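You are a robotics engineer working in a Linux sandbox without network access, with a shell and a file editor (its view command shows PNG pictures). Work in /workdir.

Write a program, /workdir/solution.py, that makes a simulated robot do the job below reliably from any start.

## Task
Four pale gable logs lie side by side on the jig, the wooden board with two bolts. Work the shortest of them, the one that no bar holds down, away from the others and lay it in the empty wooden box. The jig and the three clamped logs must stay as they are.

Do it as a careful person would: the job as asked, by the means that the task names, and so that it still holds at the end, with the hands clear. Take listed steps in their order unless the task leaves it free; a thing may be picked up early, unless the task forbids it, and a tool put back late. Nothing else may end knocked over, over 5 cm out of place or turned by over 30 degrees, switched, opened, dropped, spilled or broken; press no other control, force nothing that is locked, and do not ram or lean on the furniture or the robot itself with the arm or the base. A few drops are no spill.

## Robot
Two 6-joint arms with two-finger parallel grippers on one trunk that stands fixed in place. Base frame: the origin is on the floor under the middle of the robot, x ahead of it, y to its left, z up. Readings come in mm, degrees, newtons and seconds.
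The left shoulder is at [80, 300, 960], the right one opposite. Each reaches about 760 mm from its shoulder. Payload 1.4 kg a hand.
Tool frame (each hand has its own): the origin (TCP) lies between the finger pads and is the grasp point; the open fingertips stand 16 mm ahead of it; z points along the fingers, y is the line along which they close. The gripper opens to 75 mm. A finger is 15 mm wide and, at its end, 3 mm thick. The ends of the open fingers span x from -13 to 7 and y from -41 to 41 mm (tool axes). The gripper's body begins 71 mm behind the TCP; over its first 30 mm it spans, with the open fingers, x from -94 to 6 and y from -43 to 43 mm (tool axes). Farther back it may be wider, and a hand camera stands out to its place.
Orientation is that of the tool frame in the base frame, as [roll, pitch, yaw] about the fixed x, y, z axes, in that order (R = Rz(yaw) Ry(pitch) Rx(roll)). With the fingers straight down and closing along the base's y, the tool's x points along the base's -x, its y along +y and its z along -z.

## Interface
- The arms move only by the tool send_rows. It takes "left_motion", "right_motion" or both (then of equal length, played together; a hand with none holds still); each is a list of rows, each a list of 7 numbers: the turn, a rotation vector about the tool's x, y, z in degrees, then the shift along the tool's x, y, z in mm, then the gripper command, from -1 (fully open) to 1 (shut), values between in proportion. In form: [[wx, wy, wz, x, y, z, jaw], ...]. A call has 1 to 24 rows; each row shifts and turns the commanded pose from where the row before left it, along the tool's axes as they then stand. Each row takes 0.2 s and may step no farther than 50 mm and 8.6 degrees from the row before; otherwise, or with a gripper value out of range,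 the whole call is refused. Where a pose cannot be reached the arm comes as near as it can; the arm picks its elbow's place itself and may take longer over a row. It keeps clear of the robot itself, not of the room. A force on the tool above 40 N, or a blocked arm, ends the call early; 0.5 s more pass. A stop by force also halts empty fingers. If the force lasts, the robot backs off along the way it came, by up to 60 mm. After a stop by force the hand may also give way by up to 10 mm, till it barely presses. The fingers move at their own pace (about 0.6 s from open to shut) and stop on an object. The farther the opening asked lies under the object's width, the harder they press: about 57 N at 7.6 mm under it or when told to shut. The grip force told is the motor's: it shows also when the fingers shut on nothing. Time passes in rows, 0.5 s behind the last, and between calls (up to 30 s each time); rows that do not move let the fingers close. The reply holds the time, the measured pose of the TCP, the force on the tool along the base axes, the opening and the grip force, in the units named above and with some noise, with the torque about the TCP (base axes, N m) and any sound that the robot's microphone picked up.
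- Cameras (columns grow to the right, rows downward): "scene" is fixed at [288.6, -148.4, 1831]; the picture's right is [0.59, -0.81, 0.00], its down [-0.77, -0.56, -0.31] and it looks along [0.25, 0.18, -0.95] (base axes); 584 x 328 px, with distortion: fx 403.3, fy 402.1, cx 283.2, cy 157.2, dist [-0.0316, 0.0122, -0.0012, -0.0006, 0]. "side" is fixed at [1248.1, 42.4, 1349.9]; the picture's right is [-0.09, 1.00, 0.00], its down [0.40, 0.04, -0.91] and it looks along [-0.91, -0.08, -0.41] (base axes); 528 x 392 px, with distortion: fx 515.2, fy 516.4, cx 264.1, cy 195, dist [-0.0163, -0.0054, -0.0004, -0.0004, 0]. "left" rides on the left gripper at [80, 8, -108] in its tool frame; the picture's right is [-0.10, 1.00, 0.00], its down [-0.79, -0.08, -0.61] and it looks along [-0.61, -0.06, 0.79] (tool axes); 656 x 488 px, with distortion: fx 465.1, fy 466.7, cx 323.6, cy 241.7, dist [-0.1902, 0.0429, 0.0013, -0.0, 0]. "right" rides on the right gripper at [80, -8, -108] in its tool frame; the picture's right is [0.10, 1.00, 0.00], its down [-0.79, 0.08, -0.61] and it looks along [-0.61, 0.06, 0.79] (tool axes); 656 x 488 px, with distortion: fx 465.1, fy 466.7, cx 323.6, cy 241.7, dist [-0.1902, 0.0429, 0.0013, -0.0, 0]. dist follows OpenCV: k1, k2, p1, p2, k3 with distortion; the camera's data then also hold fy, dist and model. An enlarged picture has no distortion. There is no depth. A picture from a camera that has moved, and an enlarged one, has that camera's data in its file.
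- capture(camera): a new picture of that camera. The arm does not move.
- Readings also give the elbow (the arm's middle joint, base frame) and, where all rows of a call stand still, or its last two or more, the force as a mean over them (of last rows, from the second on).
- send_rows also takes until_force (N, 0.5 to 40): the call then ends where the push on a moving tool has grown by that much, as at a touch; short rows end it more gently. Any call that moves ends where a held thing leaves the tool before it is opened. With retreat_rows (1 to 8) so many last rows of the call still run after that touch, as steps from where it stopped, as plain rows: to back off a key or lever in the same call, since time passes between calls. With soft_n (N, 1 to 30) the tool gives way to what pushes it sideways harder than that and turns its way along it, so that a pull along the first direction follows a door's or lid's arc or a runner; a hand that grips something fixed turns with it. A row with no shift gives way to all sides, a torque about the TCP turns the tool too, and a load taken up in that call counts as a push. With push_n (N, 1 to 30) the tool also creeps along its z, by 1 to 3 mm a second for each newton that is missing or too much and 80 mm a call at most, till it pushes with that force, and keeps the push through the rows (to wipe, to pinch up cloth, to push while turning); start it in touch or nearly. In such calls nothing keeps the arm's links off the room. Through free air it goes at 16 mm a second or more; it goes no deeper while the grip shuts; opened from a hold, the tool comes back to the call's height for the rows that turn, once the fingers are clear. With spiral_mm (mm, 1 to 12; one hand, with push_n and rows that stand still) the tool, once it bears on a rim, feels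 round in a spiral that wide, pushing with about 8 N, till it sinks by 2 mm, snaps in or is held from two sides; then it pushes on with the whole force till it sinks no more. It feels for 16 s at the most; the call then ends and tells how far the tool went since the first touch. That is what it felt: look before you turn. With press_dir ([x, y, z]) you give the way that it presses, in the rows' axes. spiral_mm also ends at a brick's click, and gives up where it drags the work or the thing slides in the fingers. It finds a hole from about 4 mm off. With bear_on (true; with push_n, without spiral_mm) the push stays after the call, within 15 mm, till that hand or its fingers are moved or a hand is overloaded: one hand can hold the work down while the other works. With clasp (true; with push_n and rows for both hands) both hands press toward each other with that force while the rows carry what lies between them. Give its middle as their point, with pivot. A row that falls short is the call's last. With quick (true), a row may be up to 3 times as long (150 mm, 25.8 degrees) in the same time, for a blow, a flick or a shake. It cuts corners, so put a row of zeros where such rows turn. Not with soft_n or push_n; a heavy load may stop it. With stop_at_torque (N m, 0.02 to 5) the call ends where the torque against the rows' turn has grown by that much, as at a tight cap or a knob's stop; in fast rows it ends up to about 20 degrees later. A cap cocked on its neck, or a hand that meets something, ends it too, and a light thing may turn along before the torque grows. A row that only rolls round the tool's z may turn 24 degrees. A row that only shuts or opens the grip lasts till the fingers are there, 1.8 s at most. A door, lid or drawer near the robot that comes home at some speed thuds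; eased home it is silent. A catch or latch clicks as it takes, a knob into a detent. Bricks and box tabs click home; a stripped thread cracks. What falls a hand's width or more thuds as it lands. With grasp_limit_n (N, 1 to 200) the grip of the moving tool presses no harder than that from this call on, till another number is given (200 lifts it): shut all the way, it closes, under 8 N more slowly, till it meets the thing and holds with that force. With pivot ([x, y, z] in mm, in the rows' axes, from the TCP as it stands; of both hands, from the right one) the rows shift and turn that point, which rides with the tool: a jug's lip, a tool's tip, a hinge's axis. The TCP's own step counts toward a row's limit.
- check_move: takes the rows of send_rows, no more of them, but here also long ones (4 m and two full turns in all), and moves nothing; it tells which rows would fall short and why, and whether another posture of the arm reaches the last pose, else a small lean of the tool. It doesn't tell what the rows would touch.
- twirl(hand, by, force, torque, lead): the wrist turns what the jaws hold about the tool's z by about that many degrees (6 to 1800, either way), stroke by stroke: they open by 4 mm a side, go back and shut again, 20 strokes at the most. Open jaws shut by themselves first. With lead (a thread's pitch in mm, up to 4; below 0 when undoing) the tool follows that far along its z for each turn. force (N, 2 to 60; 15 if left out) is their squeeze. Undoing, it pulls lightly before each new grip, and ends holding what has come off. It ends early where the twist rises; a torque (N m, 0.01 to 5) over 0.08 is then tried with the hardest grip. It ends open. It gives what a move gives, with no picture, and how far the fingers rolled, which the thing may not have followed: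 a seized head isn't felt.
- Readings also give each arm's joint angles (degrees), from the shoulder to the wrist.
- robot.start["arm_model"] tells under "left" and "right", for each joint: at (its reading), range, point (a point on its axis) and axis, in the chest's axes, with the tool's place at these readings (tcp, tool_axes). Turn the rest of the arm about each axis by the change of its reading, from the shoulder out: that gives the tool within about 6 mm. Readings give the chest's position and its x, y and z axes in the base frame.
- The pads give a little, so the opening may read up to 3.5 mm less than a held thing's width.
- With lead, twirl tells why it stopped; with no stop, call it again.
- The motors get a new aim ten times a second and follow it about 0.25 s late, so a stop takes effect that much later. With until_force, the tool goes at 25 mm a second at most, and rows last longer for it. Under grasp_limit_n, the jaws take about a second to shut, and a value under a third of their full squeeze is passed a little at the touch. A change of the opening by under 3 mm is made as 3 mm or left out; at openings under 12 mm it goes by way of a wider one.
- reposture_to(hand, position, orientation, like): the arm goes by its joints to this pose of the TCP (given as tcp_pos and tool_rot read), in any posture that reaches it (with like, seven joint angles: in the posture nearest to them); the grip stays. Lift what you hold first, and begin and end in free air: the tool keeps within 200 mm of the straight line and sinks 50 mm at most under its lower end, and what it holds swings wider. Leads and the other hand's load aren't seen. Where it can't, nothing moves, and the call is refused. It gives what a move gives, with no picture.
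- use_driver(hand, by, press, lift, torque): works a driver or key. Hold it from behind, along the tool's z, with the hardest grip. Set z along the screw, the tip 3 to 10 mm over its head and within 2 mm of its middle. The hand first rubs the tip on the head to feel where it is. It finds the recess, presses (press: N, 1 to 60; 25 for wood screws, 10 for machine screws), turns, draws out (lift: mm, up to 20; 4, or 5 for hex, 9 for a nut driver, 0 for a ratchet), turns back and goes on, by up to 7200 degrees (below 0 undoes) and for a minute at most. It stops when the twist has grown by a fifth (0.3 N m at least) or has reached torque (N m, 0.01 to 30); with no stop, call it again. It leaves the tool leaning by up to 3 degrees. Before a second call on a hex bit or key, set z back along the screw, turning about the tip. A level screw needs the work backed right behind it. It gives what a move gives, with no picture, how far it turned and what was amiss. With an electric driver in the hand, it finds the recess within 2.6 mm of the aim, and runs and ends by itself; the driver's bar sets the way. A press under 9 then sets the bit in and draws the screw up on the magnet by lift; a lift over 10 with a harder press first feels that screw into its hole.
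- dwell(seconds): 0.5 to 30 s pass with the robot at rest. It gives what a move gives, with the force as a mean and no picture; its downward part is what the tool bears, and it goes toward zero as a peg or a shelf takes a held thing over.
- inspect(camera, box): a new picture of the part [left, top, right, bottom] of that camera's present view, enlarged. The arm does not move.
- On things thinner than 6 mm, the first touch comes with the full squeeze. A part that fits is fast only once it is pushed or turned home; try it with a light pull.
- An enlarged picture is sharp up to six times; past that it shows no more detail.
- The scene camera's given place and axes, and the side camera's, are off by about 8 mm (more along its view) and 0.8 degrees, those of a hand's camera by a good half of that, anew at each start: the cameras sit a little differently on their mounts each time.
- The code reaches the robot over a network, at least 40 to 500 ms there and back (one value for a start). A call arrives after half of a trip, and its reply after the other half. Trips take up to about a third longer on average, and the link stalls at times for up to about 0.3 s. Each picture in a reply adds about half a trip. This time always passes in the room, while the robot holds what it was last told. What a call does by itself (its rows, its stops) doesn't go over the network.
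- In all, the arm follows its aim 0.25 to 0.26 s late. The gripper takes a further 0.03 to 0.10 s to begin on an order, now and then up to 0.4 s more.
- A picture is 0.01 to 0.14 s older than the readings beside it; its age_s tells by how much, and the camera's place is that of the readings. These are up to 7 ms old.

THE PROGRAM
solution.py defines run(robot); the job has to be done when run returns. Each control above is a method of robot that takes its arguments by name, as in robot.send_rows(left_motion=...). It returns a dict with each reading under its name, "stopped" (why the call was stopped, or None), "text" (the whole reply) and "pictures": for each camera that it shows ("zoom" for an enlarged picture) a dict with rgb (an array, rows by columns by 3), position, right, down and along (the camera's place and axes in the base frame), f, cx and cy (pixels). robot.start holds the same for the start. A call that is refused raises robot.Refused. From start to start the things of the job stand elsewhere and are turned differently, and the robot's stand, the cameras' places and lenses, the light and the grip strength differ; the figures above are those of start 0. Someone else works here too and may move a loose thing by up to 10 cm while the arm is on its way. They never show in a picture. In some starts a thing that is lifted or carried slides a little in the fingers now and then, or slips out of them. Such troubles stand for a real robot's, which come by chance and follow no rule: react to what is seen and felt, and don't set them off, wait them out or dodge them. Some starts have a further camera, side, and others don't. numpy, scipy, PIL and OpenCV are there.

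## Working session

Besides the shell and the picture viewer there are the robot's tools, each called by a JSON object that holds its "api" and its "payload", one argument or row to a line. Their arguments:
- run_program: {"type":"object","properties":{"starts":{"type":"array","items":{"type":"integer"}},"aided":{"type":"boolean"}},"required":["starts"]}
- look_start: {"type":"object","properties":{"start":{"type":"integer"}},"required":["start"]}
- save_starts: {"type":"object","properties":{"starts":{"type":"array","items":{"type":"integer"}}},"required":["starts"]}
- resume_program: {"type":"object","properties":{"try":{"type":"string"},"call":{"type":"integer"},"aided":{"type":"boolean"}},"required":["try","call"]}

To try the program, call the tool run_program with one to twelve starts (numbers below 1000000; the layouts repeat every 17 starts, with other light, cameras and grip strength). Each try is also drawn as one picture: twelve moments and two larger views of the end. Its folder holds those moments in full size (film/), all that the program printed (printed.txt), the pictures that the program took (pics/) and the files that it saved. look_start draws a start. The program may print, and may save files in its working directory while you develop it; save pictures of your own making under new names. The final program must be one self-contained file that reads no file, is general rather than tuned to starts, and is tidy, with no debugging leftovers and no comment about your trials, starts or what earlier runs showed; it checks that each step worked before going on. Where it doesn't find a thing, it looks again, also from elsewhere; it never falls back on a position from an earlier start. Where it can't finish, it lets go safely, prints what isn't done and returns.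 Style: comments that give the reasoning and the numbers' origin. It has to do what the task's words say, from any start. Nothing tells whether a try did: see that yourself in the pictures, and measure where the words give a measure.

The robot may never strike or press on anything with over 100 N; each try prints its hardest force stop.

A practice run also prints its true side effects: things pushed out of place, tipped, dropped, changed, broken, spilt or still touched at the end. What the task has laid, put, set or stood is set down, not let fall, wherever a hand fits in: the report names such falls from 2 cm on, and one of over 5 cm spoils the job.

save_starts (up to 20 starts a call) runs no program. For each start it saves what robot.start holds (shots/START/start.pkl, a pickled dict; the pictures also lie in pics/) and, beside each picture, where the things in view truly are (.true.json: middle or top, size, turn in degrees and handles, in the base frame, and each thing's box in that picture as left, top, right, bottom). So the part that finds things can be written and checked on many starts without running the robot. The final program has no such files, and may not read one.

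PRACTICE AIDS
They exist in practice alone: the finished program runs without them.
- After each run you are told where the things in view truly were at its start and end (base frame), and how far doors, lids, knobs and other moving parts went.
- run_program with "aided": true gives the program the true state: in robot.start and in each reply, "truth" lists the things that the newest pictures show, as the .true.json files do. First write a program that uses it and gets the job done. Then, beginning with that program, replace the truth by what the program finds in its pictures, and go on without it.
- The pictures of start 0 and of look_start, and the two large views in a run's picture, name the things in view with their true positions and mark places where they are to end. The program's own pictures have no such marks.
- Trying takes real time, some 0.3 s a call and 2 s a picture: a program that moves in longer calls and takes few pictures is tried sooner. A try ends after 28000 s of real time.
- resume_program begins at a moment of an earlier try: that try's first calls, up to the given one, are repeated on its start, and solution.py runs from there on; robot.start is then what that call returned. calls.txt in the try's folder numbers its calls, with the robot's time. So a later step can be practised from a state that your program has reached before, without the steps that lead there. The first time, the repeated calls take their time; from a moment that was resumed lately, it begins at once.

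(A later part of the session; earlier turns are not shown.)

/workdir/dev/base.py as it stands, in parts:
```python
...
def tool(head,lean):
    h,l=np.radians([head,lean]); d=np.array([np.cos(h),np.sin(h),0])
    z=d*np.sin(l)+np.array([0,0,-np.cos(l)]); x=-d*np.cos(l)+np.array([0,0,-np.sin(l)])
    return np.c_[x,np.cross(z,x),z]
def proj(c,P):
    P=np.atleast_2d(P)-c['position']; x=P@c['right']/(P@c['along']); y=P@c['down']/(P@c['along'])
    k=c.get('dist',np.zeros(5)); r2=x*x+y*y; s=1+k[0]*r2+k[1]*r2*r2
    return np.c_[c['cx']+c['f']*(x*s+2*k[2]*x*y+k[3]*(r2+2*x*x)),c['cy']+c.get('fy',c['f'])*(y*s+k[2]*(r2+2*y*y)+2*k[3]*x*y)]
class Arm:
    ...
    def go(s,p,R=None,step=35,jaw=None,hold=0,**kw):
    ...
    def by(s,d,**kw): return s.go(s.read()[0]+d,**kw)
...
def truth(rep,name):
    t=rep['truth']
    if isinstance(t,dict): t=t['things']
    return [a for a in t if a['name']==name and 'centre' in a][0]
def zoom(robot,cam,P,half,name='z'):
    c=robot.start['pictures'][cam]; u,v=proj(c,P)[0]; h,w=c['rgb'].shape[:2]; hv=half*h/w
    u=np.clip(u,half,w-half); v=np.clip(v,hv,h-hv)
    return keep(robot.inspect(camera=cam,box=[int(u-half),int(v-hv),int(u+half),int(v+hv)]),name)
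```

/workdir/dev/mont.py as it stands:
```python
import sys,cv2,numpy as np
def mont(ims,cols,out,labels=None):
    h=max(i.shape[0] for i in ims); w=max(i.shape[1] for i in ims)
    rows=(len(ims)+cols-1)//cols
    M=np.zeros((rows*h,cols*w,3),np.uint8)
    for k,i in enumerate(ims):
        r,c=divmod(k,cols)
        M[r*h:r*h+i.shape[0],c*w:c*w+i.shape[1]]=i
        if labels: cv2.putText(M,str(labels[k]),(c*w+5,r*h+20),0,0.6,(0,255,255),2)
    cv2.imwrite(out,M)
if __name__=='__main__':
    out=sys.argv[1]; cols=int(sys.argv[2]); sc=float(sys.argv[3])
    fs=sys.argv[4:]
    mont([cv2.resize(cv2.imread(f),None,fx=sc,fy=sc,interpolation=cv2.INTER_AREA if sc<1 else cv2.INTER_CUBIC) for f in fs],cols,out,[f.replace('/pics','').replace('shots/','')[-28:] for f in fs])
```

View /workdir/dev/m1.png

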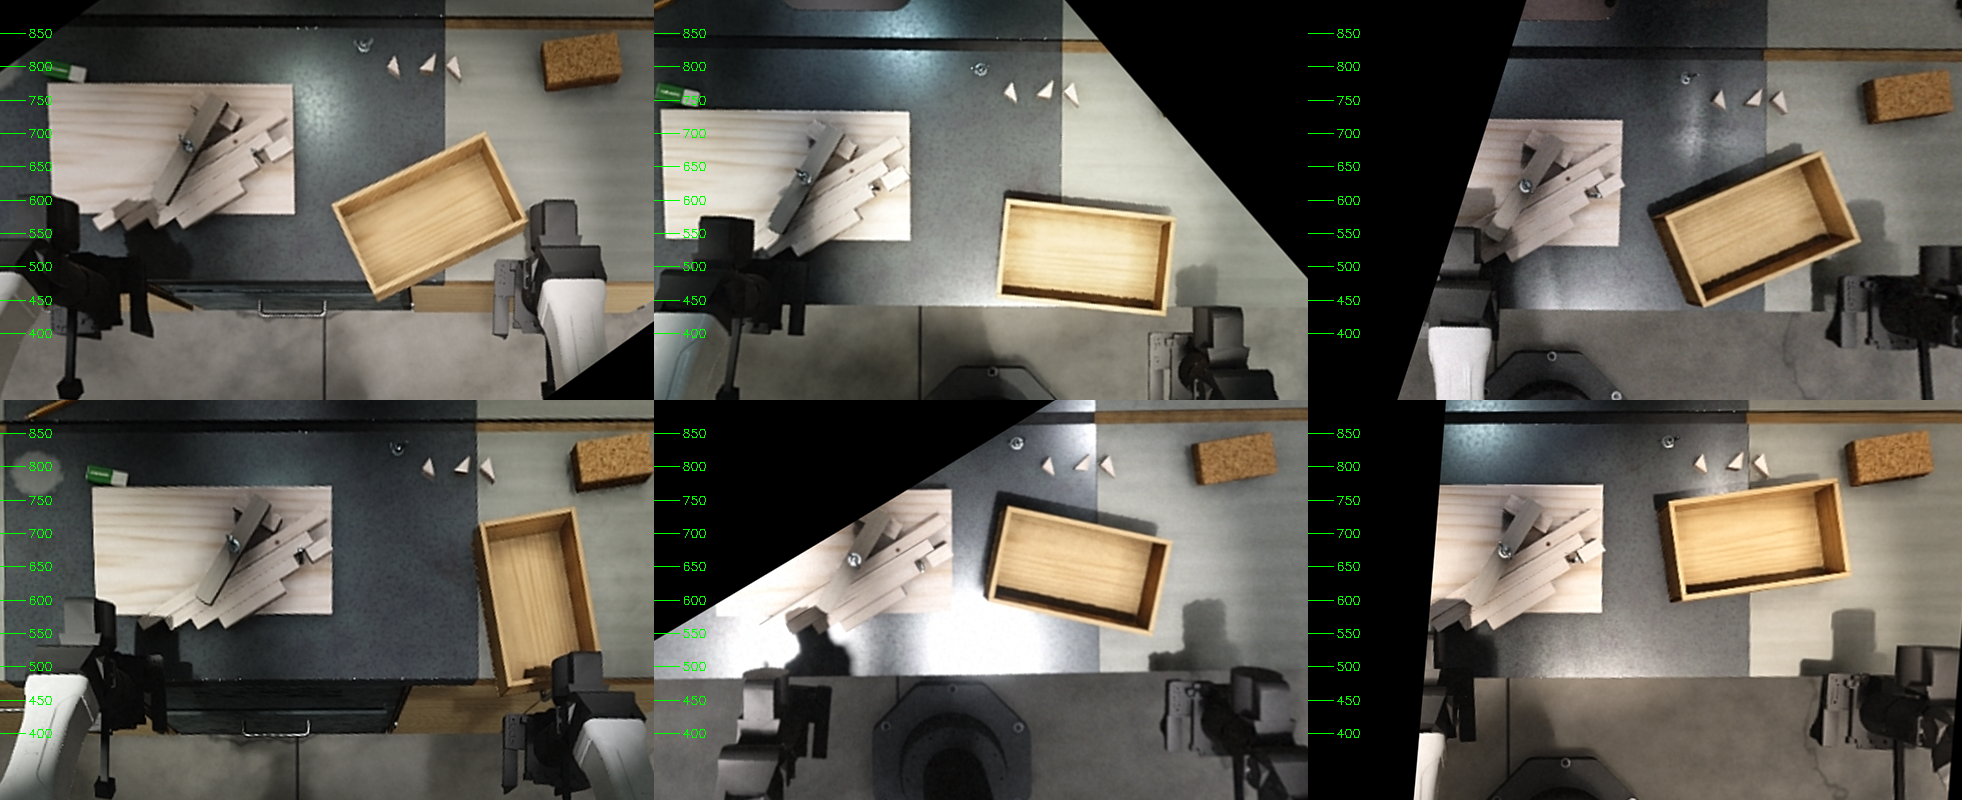

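View /workdir/dev/m2.png

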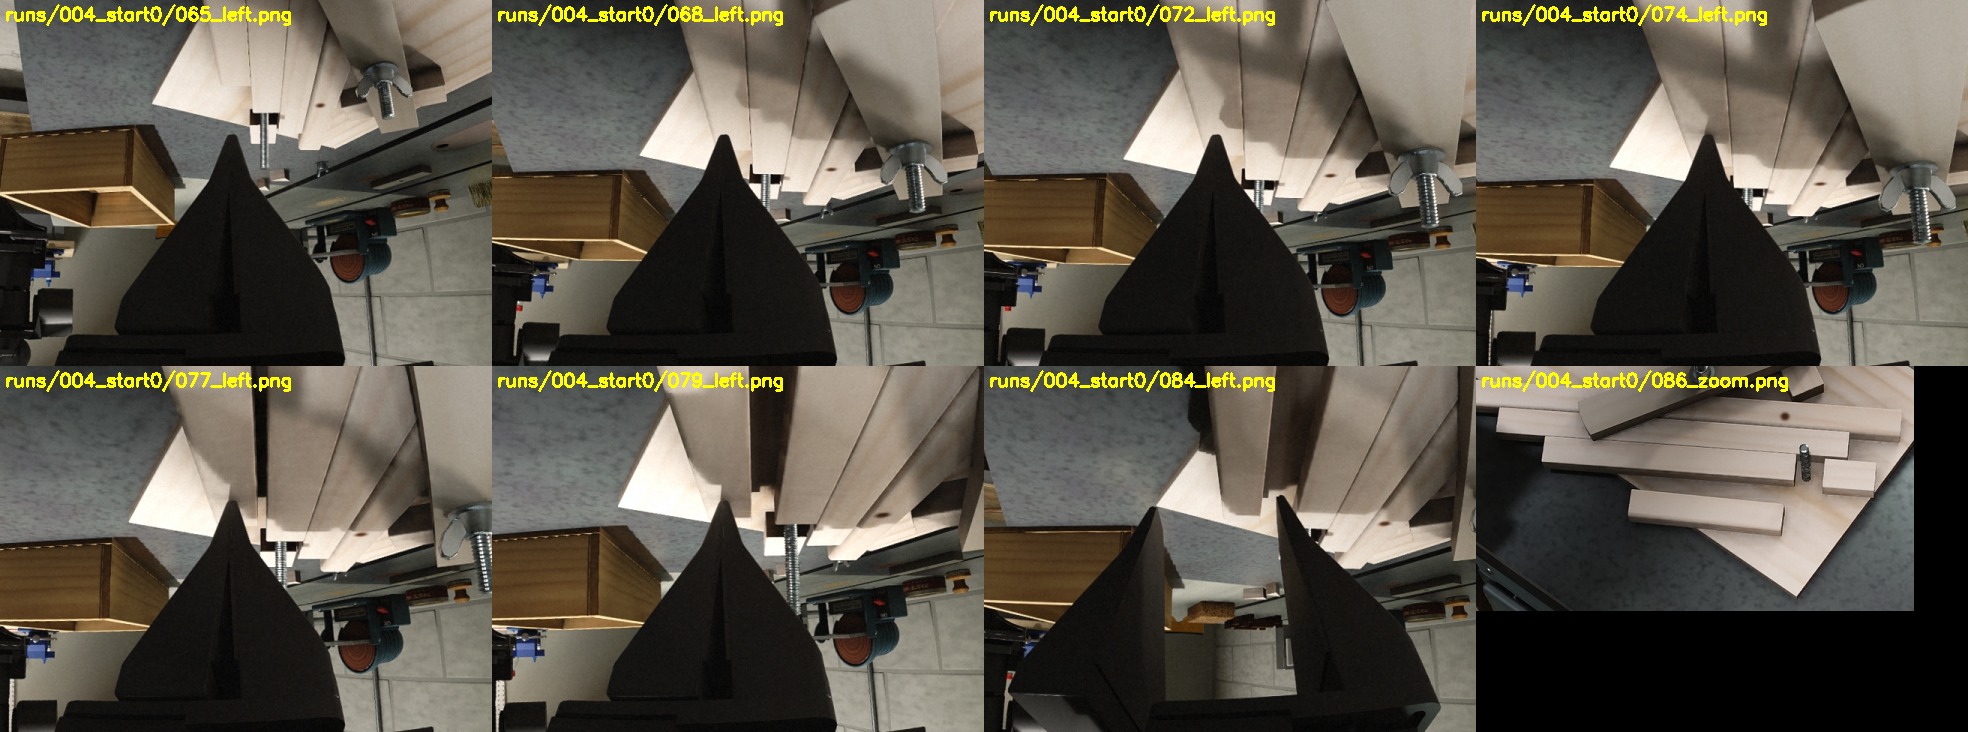

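```bash
cd /workdir; python3 - <<'E'
import sys; sys.path.insert(0,'dev')
from base import *
from mont import mont
import glob
ims=[]
for k,p,R in ((3,[428.9,-130.5,1023],tool(90,20)),(5,[429.9,-127,1017.2],tool(0,20))):
    r=pickle.load(open(glob.glob(f'runs/003_start0/rep_{k:02d}*')[0],'rb')); c=r['pictures']['zoom']; print(r.keys())
    im=cv2.resize((255*(c['rgb'][...,::-1]/255.)**.45).astype(np.uint8),None,fx=1.5,fy=1.5)
    for a in range(-100,121,20):
        for z in range(-164,17,20):
            u,v=proj(c,p+R@([a,0,z] if k==3 else [0,a,z]))[0]*1.5
            cv2.circle(im,(int(u),int(v)),2,(0,0,255) if a==0 or z==16 else (0,255,0),-1)
    ims.append(im[:,60:700])
mont(ims,2,'dev/m2.png')
r=pickle.load(open(sorted(glob.glob('runs/004_start0/rep_*left.pkl'))[0],'rb')); print(r.keys(), r['text'])
E
```

```text
dict_keys(['stopped', 'text', '2.63 times; it has an f, cx and cy of its own', 'truth', 'pictures'])
dict_keys(['stopped', 'text', '2.63 times; it has an f, cx and cy of its own', 'truth', 'pictures'])
dict_keys(['stopped', 'text', 'taken', 'truth', 'pictures']) taken
```

View /workdir/dev/m2.png

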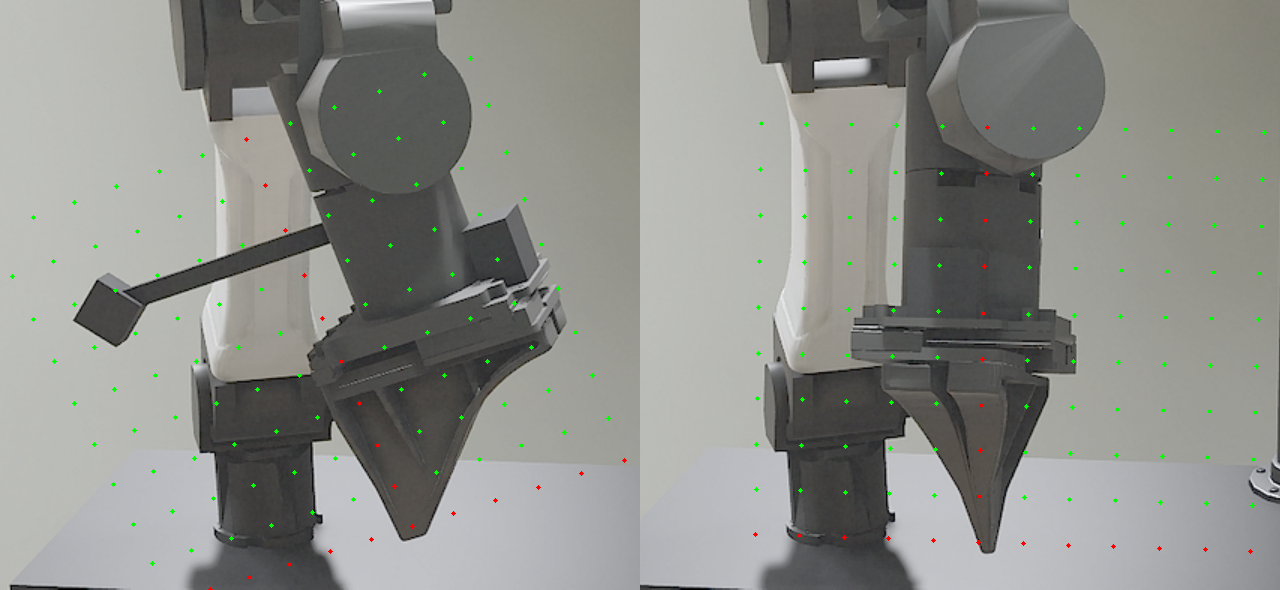

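```bash
cd /workdir; mkdir -p src; cat > src/10_head.py <<'E'
import itertools

import cv2
import numpy as np
from scipy.spatial.transform import Rotation

UP = np.array([0.0, 0.0, 1.0])
RNG = np.random.default_rng(0)


# --------------------------------------------------------------------------- poses
# A pose is a 4 x 4 matrix; most helpers also take stacks of them.

def turn(rotvec):
    v = np.asarray(rotvec, float)
    return Rotation.from_rotvec(v.reshape(-1, 3)).as_matrix().reshape(v.shape[:-1] + (3, 3))


def rotvec_of(R):
    return Rotation.from_matrix(R.reshape(-1, 3, 3)).as_rotvec().reshape(R.shape[:-1])


def pose(p=(0, 0, 0), R=np.eye(3)):
    p = np.asarray(p, float)
    T = np.zeros(np.broadcast_shapes(p.shape[:-1], R.shape[:-2]) + (4, 4))
    T[..., :3, :3], T[..., :3, 3], T[..., 3, 3] = R, p, 1
    return T


def about(axis, degrees):
    """Turn about axis 0, 1 or 2."""
    return turn(np.radians(degrees)[..., None] * np.eye(3)[axis])


def flat(p, yaw):
    return pose(p, about(2, yaw))


def inv(T):
    return np.linalg.inv(T)


def apply(T, points):
    """Points (n, 3) under a pose, or under each pose of a stack."""
    return np.asarray(points) @ np.swapaxes(T[..., :3, :3], -1, -2) + T[..., None, :3, 3]


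def shifted(T, d):
    return pose(d) @ T


def yaw_of(T):
    return np.degrees(np.arctan2(T[..., 1, 0], T[..., 0, 0]))


def distance(A, B):
    return np.linalg.norm(A[..., :3, 3] - B[..., :3, 3], axis=-1)


def grid(*axes):
    return np.stack([a.ravel() for a in np.meshgrid(*axes, indexing="ij")], -1)


E
cat > src/20_things.py <<'E'
# --------------------------------------------------------------------------- the things
class Shape:
    """A thing made of blocks (pose, size). Its edges are those of the blocks in outline."""

    def __init__(self, blocks, outline=None):
        self.into = inv(np.array([T for T, _ in blocks]))
        self.half = np.array([size for _, size in blocks], float)[:, None] / 2
        signs = grid([-1, 1], [-1, 1], [-1, 1])
        pairs = [(a, b) for a, b in itertools.combinations(signs, 2) if np.sum(a != b) == 1]
        self.edges = np.array([apply(T, np.array(pair) * size / 2)
                               for T, size in outline or blocks for pair in pairs])

    def gap(self, T, points):
        """Distance of the points from the thing standing at T; negative inside it."""
        local = apply(self.into @ inv(T), points.reshape(-1, 3))
        d = np.abs(local) - self.half
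        d = np.linalg.norm(np.maximum(d, 0), axis=-1) + np.minimum(d.max(-1), 0)
        return d.min(0).reshape(points.shape[:-1])

    def hides(self, T, eye, points):
        """Which points lie behind the thing, seen from eye (slab test on each block)."""
        into = self.into @ inv(T)
        start = apply(into, [eye])
        ray = apply(into, points) - start + 1e-9
        half = self.half - 0.3  # so that a block does not hide its own front edges
        a, b = (-half - start) / ray, (half - start) / ray
        enter, leave = np.minimum(a, b).max(-1), np.maximum(a, b).min(-1)
        return ((enter < leave) & (enter < 1) & (leave > 0)).any(0)


def block(x, y, z, yaw, *size):
    return flat([x, y, z], yaw), np.array(size, float)


BENCH_Z = 870.0
LOG_SIZE = np.array([107.0, 19.0, 14.0])
LOG = Shape([block(0, 0, 0, 0, *LOG_SIZE)])

JIG_BLOCKS = [
    block(0, 0, -4.5, 0, 185, 356, 9),            # board
    block(-65.5, -49.1, 7, -60, 177, 19, 14),     # the three clamped logs
    block(-48.8, -39.4, 7, -60, 248, 19, 14),
    block(-32.1, -29.7, 7, -60, 318, 19, 14),
    block(-7.9, -33, 20.3, -33, 172, 27, 12),     # hold-down bar
    block(49.2, -69, 7, -120, 70, 24, 14),        # heel blocks
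    block(-3, -159, 7, -60, 36, 21, 14),
]
JIG_BOLTS = [block(-5, -35, 38, 0, 20, 26, 32), block(-16.7, -134, 27, 0, 6, 6, 54)]
JIG = Shape(JIG_BLOCKS + JIG_BOLTS, JIG_BLOCKS)
JIG_REST = pose([0, 0, 16.4], about(1, -4.5))
LOG_HOME = flat([-82.2, -58.8, 7], -60)

BOX = Shape([block(0, 0, 2.5, 0, 240, 140, 5)]
            + [block(s * 115.5, 0, 30, 0, 9, 140, 60) for s in (-1, 1)]
            + [block(0, s * 65.5, 30, 0, 240, 9, 60) for s in (-1, 1)],
            [block(0, 0, 30, 0, 240, 140, 60), block(0, 0, 32.5, 0, 222, 122, 55)])


E
cat > src/30_vision.py <<'E'
# --------------------------------------------------------------------------- seeing
BINS = 12  # edge directions, 15 degrees apart


def edge_kernel(angle):
    """Answers 1 to a unit step whose normal has this angle; long, so that grain averages out."""
    y, x = np.mgrid[-9:10, -9:10].astype(np.float32)
    across, along = x * np.cos(angle) + y * np.sin(angle), y * np.cos(angle) - x * np.sin(angle)
    k = across * np.exp(-across ** 2 / 2 - along ** 2 / (2 * 3.2 ** 2))
    return (2 * k / np.abs(k).sum()).astype(np.float32)


KERNELS = [edge_kernel(np.pi * b / BINS) for b in range(BINS)]


class Photo:
    """A picture without distortion, its camera, and the straight edges found in it."""

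    def __init__(self, picture):
        rgb = picture["rgb"]
        self.size = np.array(rgb.shape[1::-1])
        self.f, self.centre = picture["f"], np.array([picture["cx"], picture["cy"]])
        axes = np.array([picture[k] for k in ("right", "down", "along")]).T
        self.camera = pose(picture["position"], Rotation.from_matrix(axes).as_matrix())
        self.blind = np.ones(rgb.shape[:2], bool)
        self.blind[3:-3, 3:-3] = False
        if picture.get("dist") is not None:
            def matrix(fy):
                return np.array([[self.f, 0, self.centre[0]], [0, fy, self.centre[1]], [0, 0, 1]])
            maps = cv2.initUndistortRectifyMap(matrix(picture.get("fy", self.f)), np.array(picture["dist"]),
                                               None, matrix(self.f), tuple(self.size), cv2.CV_32FC1)
            rgb = cv2.remap(rgb, *maps, cv2.INTER_CUBIC, borderMode=cv2.BORDER_REPLICATE)
        self.rgb = rgb
        # Logarithms make an edge as strong in a shadow as in the light; the 20 tames dark grain.
        lifted = rgb.astype(np.float32) + 20
        self.light = np.log(lifted.mean(2))
        self.warmth = np.log(lifted[..., 0] / lifted[..., 2])
        self.find_edges()

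    def find_edges(self):
        answers = np.array([np.hypot(cv2.filter2D(self.light, -1, k), cv2.filter2D(self.warmth, -1, k))
                            for k in KERNELS])
        best, strength = answers.argmax(0), answers.max(0)
        # Texture answers to every direction, a straight edge to one only.
        texture = cv2.GaussianBlur(np.sort(answers, 0)[2], (0, 0), 6)
        trust = strength ** 2 / (strength ** 2 + (4 * texture) ** 2 + 0.02 ** 2)
        y, x = np.nonzero(trust > 0.5)
        b = best[y, x]
        before, here, after = (answers[(b + d) % BINS, y, x] for d in (-1, 0, 1))
        angle = (b + (after - before) / (4 * here - 2 * before - 2 * after + 1e-9)) * np.pi / BINS
        at, normal = np.c_[x, y], np.c_[np.cos(angle), np.sin(angle)]
        before, after = (self.read(strength, at + d * normal) for d in (-1, 1))
        crest = (here >= before) & (here > after)
        offset = (after - before) / (4 * here - 2 * before - 2 * after + 1e-9)
        self.edge_at = (at + offset[:, None] * normal)[crest].astype(np.float32)
        self.edge_angle, self.edge_trust = angle[crest], trust[y, x][crest]
        self.index_edges(np.ones(crest.sum(), bool))

    def index_edges(self, use):
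        """For each direction and pixel, note the nearest edge point of about that direction."""
        w, h = self.size
        self.nearest = np.zeros((BINS, h, w), np.int32)
        x, y = np.clip(np.rint(self.edge_at), 0, self.size - 1).astype(int).T
        for b in range(BINS):
            off = (self.edge_angle * BINS / np.pi - b + BINS / 2) % BINS - BINS / 2
            ids = np.nonzero(use & (np.abs(off) < 1.0))[0]
            empty = np.ones((h, w), np.uint8)
            empty[y[ids], x[ids]] = 0
            _, labels = cv2.distanceTransformWithLabels(empty, cv2.DIST_L2, 5, labelType=cv2.DIST_LABEL_PIXEL)
            table = np.zeros(labels.max() + 1, np.int32)
            table[labels[y[ids], x[ids]]] = ids
            self.nearest[b] = table[labels]

    @staticmethod
    def read(image, at):
        from scipy.ndimage import map_coordinates
        return map_coordinates(image, [at[..., 1], at[..., 0]], order=1, mode="nearest")

    def pixels(self, local):
        return self.centre.astype(local.dtype) + self.f * local[..., :2] / np.maximum(local[..., 2:], 5)

    def project(self, points):
        return self.pixels(apply(inv(self.camera), points))

    def cells(self, at):
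        x = np.clip(at[..., 0] + 0.5, 0, self.size[0] - 1).astype(np.int32)
        y = np.clip(at[..., 1] + 0.5, 0, self.size[1] - 1).astype(np.int32)
        return y, x

    def sees(self, points):
        return ~self.blind[self.cells(self.project(points))]

    def samples(self, shape, T, others=(), count=240):
        """Points on the thing's edges in sight, evenly spread in the picture, and their directions."""
        at, along = [], []
        for a, b in shape.edges:
            length = np.linalg.norm(b - a)
            steps = np.arange(1.0, length - 0.9, 0.5)
            at.append(a + steps[:, None] * (b - a) / length)
            along.append(np.tile((b - a) / length, (len(steps), 1)))
        at, along = np.concatenate(at), np.concatenate(along)
        world = apply(T, at)
        seen = self.sees(world) & (apply(inv(self.camera), world)[:, 2] > 20)
        for other, where in [(shape, T), *others]:
            seen &= ~other.hides(where, self.camera[:3, 3], world)
        at, along = at[seen], along[seen]
        if not len(at):
            return at, along
        run = np.cumsum(np.linalg.norm(self.project(apply(T, at + 0.5 * along)) - self.project(world[seen]), axis=1))
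        chosen = np.searchsorted(run, np.arange(0, run[-1], max(run[-1] / count, 3.0)))
        return at[chosen], along[chosen]

    def match(self, samples, poses):
        """For each pose and sample: its place in the camera's frame, the normal of its edge in
        the picture, the way to the nearest like edge, that edge's trust, and whether it shows."""
        M = (inv(self.camera) @ poses).astype(np.float32)
        at, along = (s.astype(np.float32) for s in samples)
        local = apply(M, at)
        here = self.pixels(local)
        ahead = self.pixels(apply(M, at + along)) - here
        angle = np.arctan2(ahead[..., 0], -ahead[..., 1])
        y, x = self.cells(here)
        ids = self.nearest[np.rint(angle * (BINS / np.pi)).astype(np.int32) % BINS, y, x]
        return local, angle, self.edge_at[ids] - here, self.edge_trust[ids], ~self.blind[y, x]

    def rate(self, samples, poses, tolerance):
        """The share of the samples that lie on an edge, for each pose. Samples that leave the
        view count a third, about what chance gives."""
        shares = []
        for i in range(0, len(poses), 4000):
            _, _, miss, trust, shows = self.match(samples, poses[i:i + 4000])
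            near = trust / (1 + ((miss[..., 0] ** 2 + miss[..., 1] ** 2) / tolerance ** 2) ** 2)
            shares.append(np.where(shows, near, 0.3).mean(1))
        return np.concatenate(shares)


def doubt(centre, *sources):
    """Covariance of a small turn about centre and a shift. Each source is a point, the standard
    deviations of turns about it (degrees) and those of shifts (mm), along the base axes."""
    total = 1e-10 * np.eye(6)
    for point, turns, shifts in sources:
        carry = np.eye(6)
        carry[3:, :3] = np.cross(np.eye(3), centre - point).T
        total += carry @ np.diag(np.r_[np.radians(turns) * np.ones(3), shifts * np.ones(3)] ** 2) @ carry.T
    return total


def nudged(T, twists):
    return pose(T[:3, 3] + twists[..., 3:], turn(twists[..., :3]) @ T[:3, :3])


def pull(photo, samples, T, twists, weight, tolerances):
    """Gauss-Newton steps that draw each guess (a twist of T) onto the nearest edges."""
    for tolerance in tolerances:
        poses = nudged(T, twists)
        local, angle, miss, trust, shows = photo.match(samples, poses)
        nx, ny = np.cos(angle), np.sin(angle)
        depth = np.maximum(local[..., 2], 5)
        slope = np.stack([nx, ny, -(nx * local[..., 0] + ny * local[..., 1]) / depth], -1)
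        slope = (slope * (photo.f / depth)[..., None]) @ photo.camera[:3, :3].T
        J = np.concatenate([np.cross(apply(poses, samples[0]) - poses[:, None, :3, 3], slope), slope], -1)
        w = shows * trust / (1 + (miss ** 2).sum(-1) / tolerance ** 2) ** 2 / (tolerance + 1.5) ** 2
        Jw = np.swapaxes(J * w[..., None], 1, 2)
        error = nx * miss[..., 0] + ny * miss[..., 1]
        twists = twists + np.linalg.solve(Jw @ J + weight, Jw @ error[..., None] - (twists @ weight)[..., None])[..., 0]
    return twists


def fit(photo, shape, T, sources, others=(), tries=20000):
    """The pose near T at which the thing's edges lie best on the picture's, and the share that do."""
    spread = doubt(T[:3, 3], *sources)
    weight = np.linalg.inv(spread)
    few = photo.samples(shape, T, others, 90)
    if len(few[0]) < 12:
        return T, 0.0

    def best(samples, twists, tolerance, count):
        # A guess one standard deviation off must be 0.4 % better to win.
        merit = photo.rate(samples, nudged(T, twists), tolerance) - 0.004 * ((twists @ weight) * twists).sum(1)
        return twists[np.argsort(-merit)[:count]]

    twists = RNG.standard_normal((tries, 6)) @ np.linalg.cholesky(spread).T
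    twists[0] = 0
    twists = best(few, twists, 8, 10 + tries // 80)
    twists = best(few, pull(photo, few, T, twists, weight, (12, 10, 8, 6, 5, 4, 3, 3, 2)), 2, 24)
    many = photo.samples(shape, nudged(T, twists[0]), others)
    if len(many[0]) < 12:
        return T, 0.0
    twists = best(many, pull(photo, many, T, twists, weight, (4, 3, 2, 2, 1.5, 1.5)), 1.5, 1)
    found = nudged(T, twists)
    return found[0], photo.rate(many, found, 2)[0]


E
cat > dev/vt.py <<'E'
import sys,glob,pickle,json,time,os
sys.path.insert(0,'/workdir/dev')
from mont import mont
for f in sorted(glob.glob('/workdir/src/[1-8]*.py')): exec(compile(open(f).read(),f,'exec'))
np.set_printoptions(precision=1,suppress=True,linewidth=200)
def loadpic(f):
    c=json.load(open(f[:-4]+'.json')); c['rgb']=cv2.imread(f)[...,::-1].copy(); return c
def draw(ph,items,scale=1,edges=False):
    im=cv2.resize(np.ascontiguousarray(ph.rgb[...,::-1]),None,fx=scale,fy=scale,interpolation=cv2.INTER_CUBIC)
    if edges:
        for (x,y),t in zip(ph.edge_at,ph.edge_trust): im[int(np.clip((y+.5)*scale,0,im.shape[0]-1)),int(np.clip((x+.5)*scale,0,im.shape[1]-1))]=(255,int(255*t),0)
    for sh,T in items:
        s=ph.samples(sh,T,[i for i in items if i[0] is not sh],400)
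        if not len(s[0]): continue
        _,_,miss,_,_=ph.match(s,T[None])
        for (x,y),m in zip(ph.project(apply(T,s[0])),np.linalg.norm(miss[0],axis=1)):
            cv2.circle(im,(int(((x+.5)*scale-.5)*16),int(((y+.5)*scale-.5)*16)),16,(0,200,0) if m<1.5 else (0,0,255),-1,cv2.LINE_AA,4)
    return im
def show(T): return f"{T[:3,3]} rpy {Rotation.from_matrix(T[:3,:3]).as_euler('xyz',degrees=True)}"
E
cat > dev/t4.py <<'E'
exec(open('dev/vt.py').read())
JL=Shape(JIG_BLOCKS+JIG_BOLTS+[(LOG_HOME,LOG_SIZE)],JIG_BLOCKS+[(LOG_HOME,LOG_SIZE)])
T0=flat([668.5,230,870],0)@JIG_REST
ims=[]
for f in ['002_start0/pics/002_zoom','002_start0/pics/006_zoom','002_start0/pics/012_left','003_start0/pics/033_left','003_start0/pics/047_left','004_start0/pics/068_left']:
    t=time.time(); ph=Photo(loadpic(f'runs/{f}.png')); t1=time.time()
    eye=ph.camera[:3,3]; tcp=eye+135*ph.camera[:3,2]
    src=[(eye,1,8)] if eye[2]>1500 else [(tcp,3,8)]
    T,s=fit(ph,JL,T0,src)
    print(f,show(T),round(s,2),round(t1-t,2),round(time.time()-t1,2),(T@LOG_HOME)[:3,3])
    ims.append(draw(ph,[(JL,T)],edges=True))
mont(ims,3,'dev/m1.png')
E
python3 dev/t4.py
```

```text
002_start0/pics/002_zoom [669.2 234.2 889.6] rpy [ 0.2 -4.6  0. ] 0.79 0.29 0.24 [586.7 175.4 889.8]
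002_start0/pics/006_zoom [661.  220.1 896.6] rpy [ 0.9 -5.6 -1.4] 0.62 0.4 0.24 [577.2 163.3 894.6]
002_start0/pics/012_left [669.  215.4 895.1] rpy [ 0.6 -6.1 -1.7] 0.3 0.39 0.24 [584.9 159.1 892.7]
003_start0/pics/033_left [665.8 233.5 896.6] rpy [ 1.1 -6.1 -1.1] 0.74 0.39 0.24 [582.3 176.2 893.8]
003_start0/pics/047_left [663.6 232.4 896. ] rpy [ 1.  -6.2 -1.2] 0.64 0.39 0.24 [580.  175.2 893.2]
004_start0/pics/068_left [664.  233.7 894.3] rpy [ 1.  -6.7 -1. ] 0.72 0.34 0.22 [580.6 176.3 890.7]
```

View /workdir/dev/m1.png

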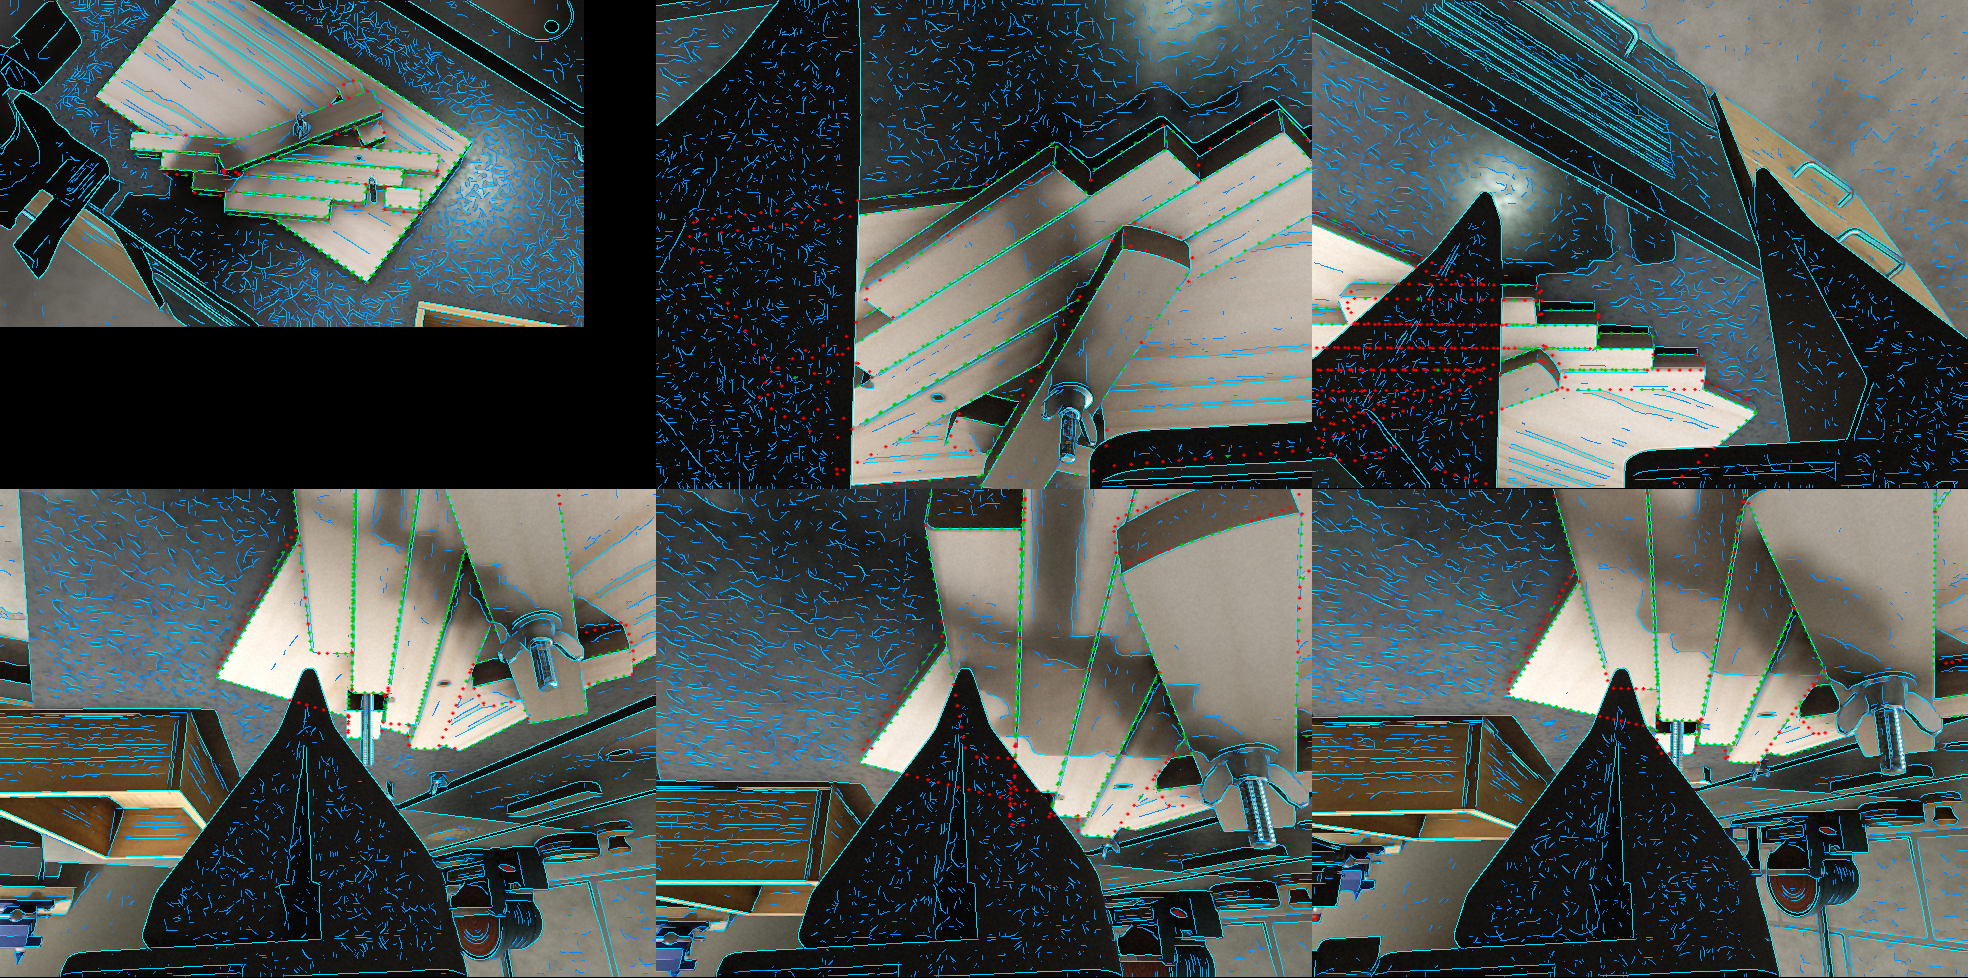

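```bash
cd /workdir; cat dev/base.py > solution.py; cat >> solution.py <<'E'
def run(robot):
    st=robot.start
    L=Arm(robot,'left'); Rr=Arm(robot,'right')
    c=np.array(truth(st,'shortest gable log')['centre'])
    b=np.array(truth(st,'kit box')['centre'])
    L.go([310,370,990],tool(10,10)); Rr.go([310,-370,990],tool(-10,10))
    robot.capture(camera='scene')
    zoom(robot,'scene',c+[60,30,0],110); zoom(robot,'scene',c,55); zoom(robot,'scene',b,100)
    for A,n in ((L,'left'),(Rr,'right')):
        for j in (1,0,-1):
            A.by([0,0,0],jaw=j,hold=3); robot.capture(camera=n)
    L.go([430,290,990],tool(-20,15),jaw=1)
    R=tool(-60,15)
    L.go([c[0]-75,c[1]+120,955],R); robot.capture(camera='left')
    R=tool(-60,34)
    p=c+[10,-17,8]-R@[5,0,16]
    L.go(p-45*R[:,2],R); L.go(p-40*R[:,2],R); robot.capture(camera='left')
    L.go([400,330,1000],tool(0,15))
E
```

```text
(no output)
```

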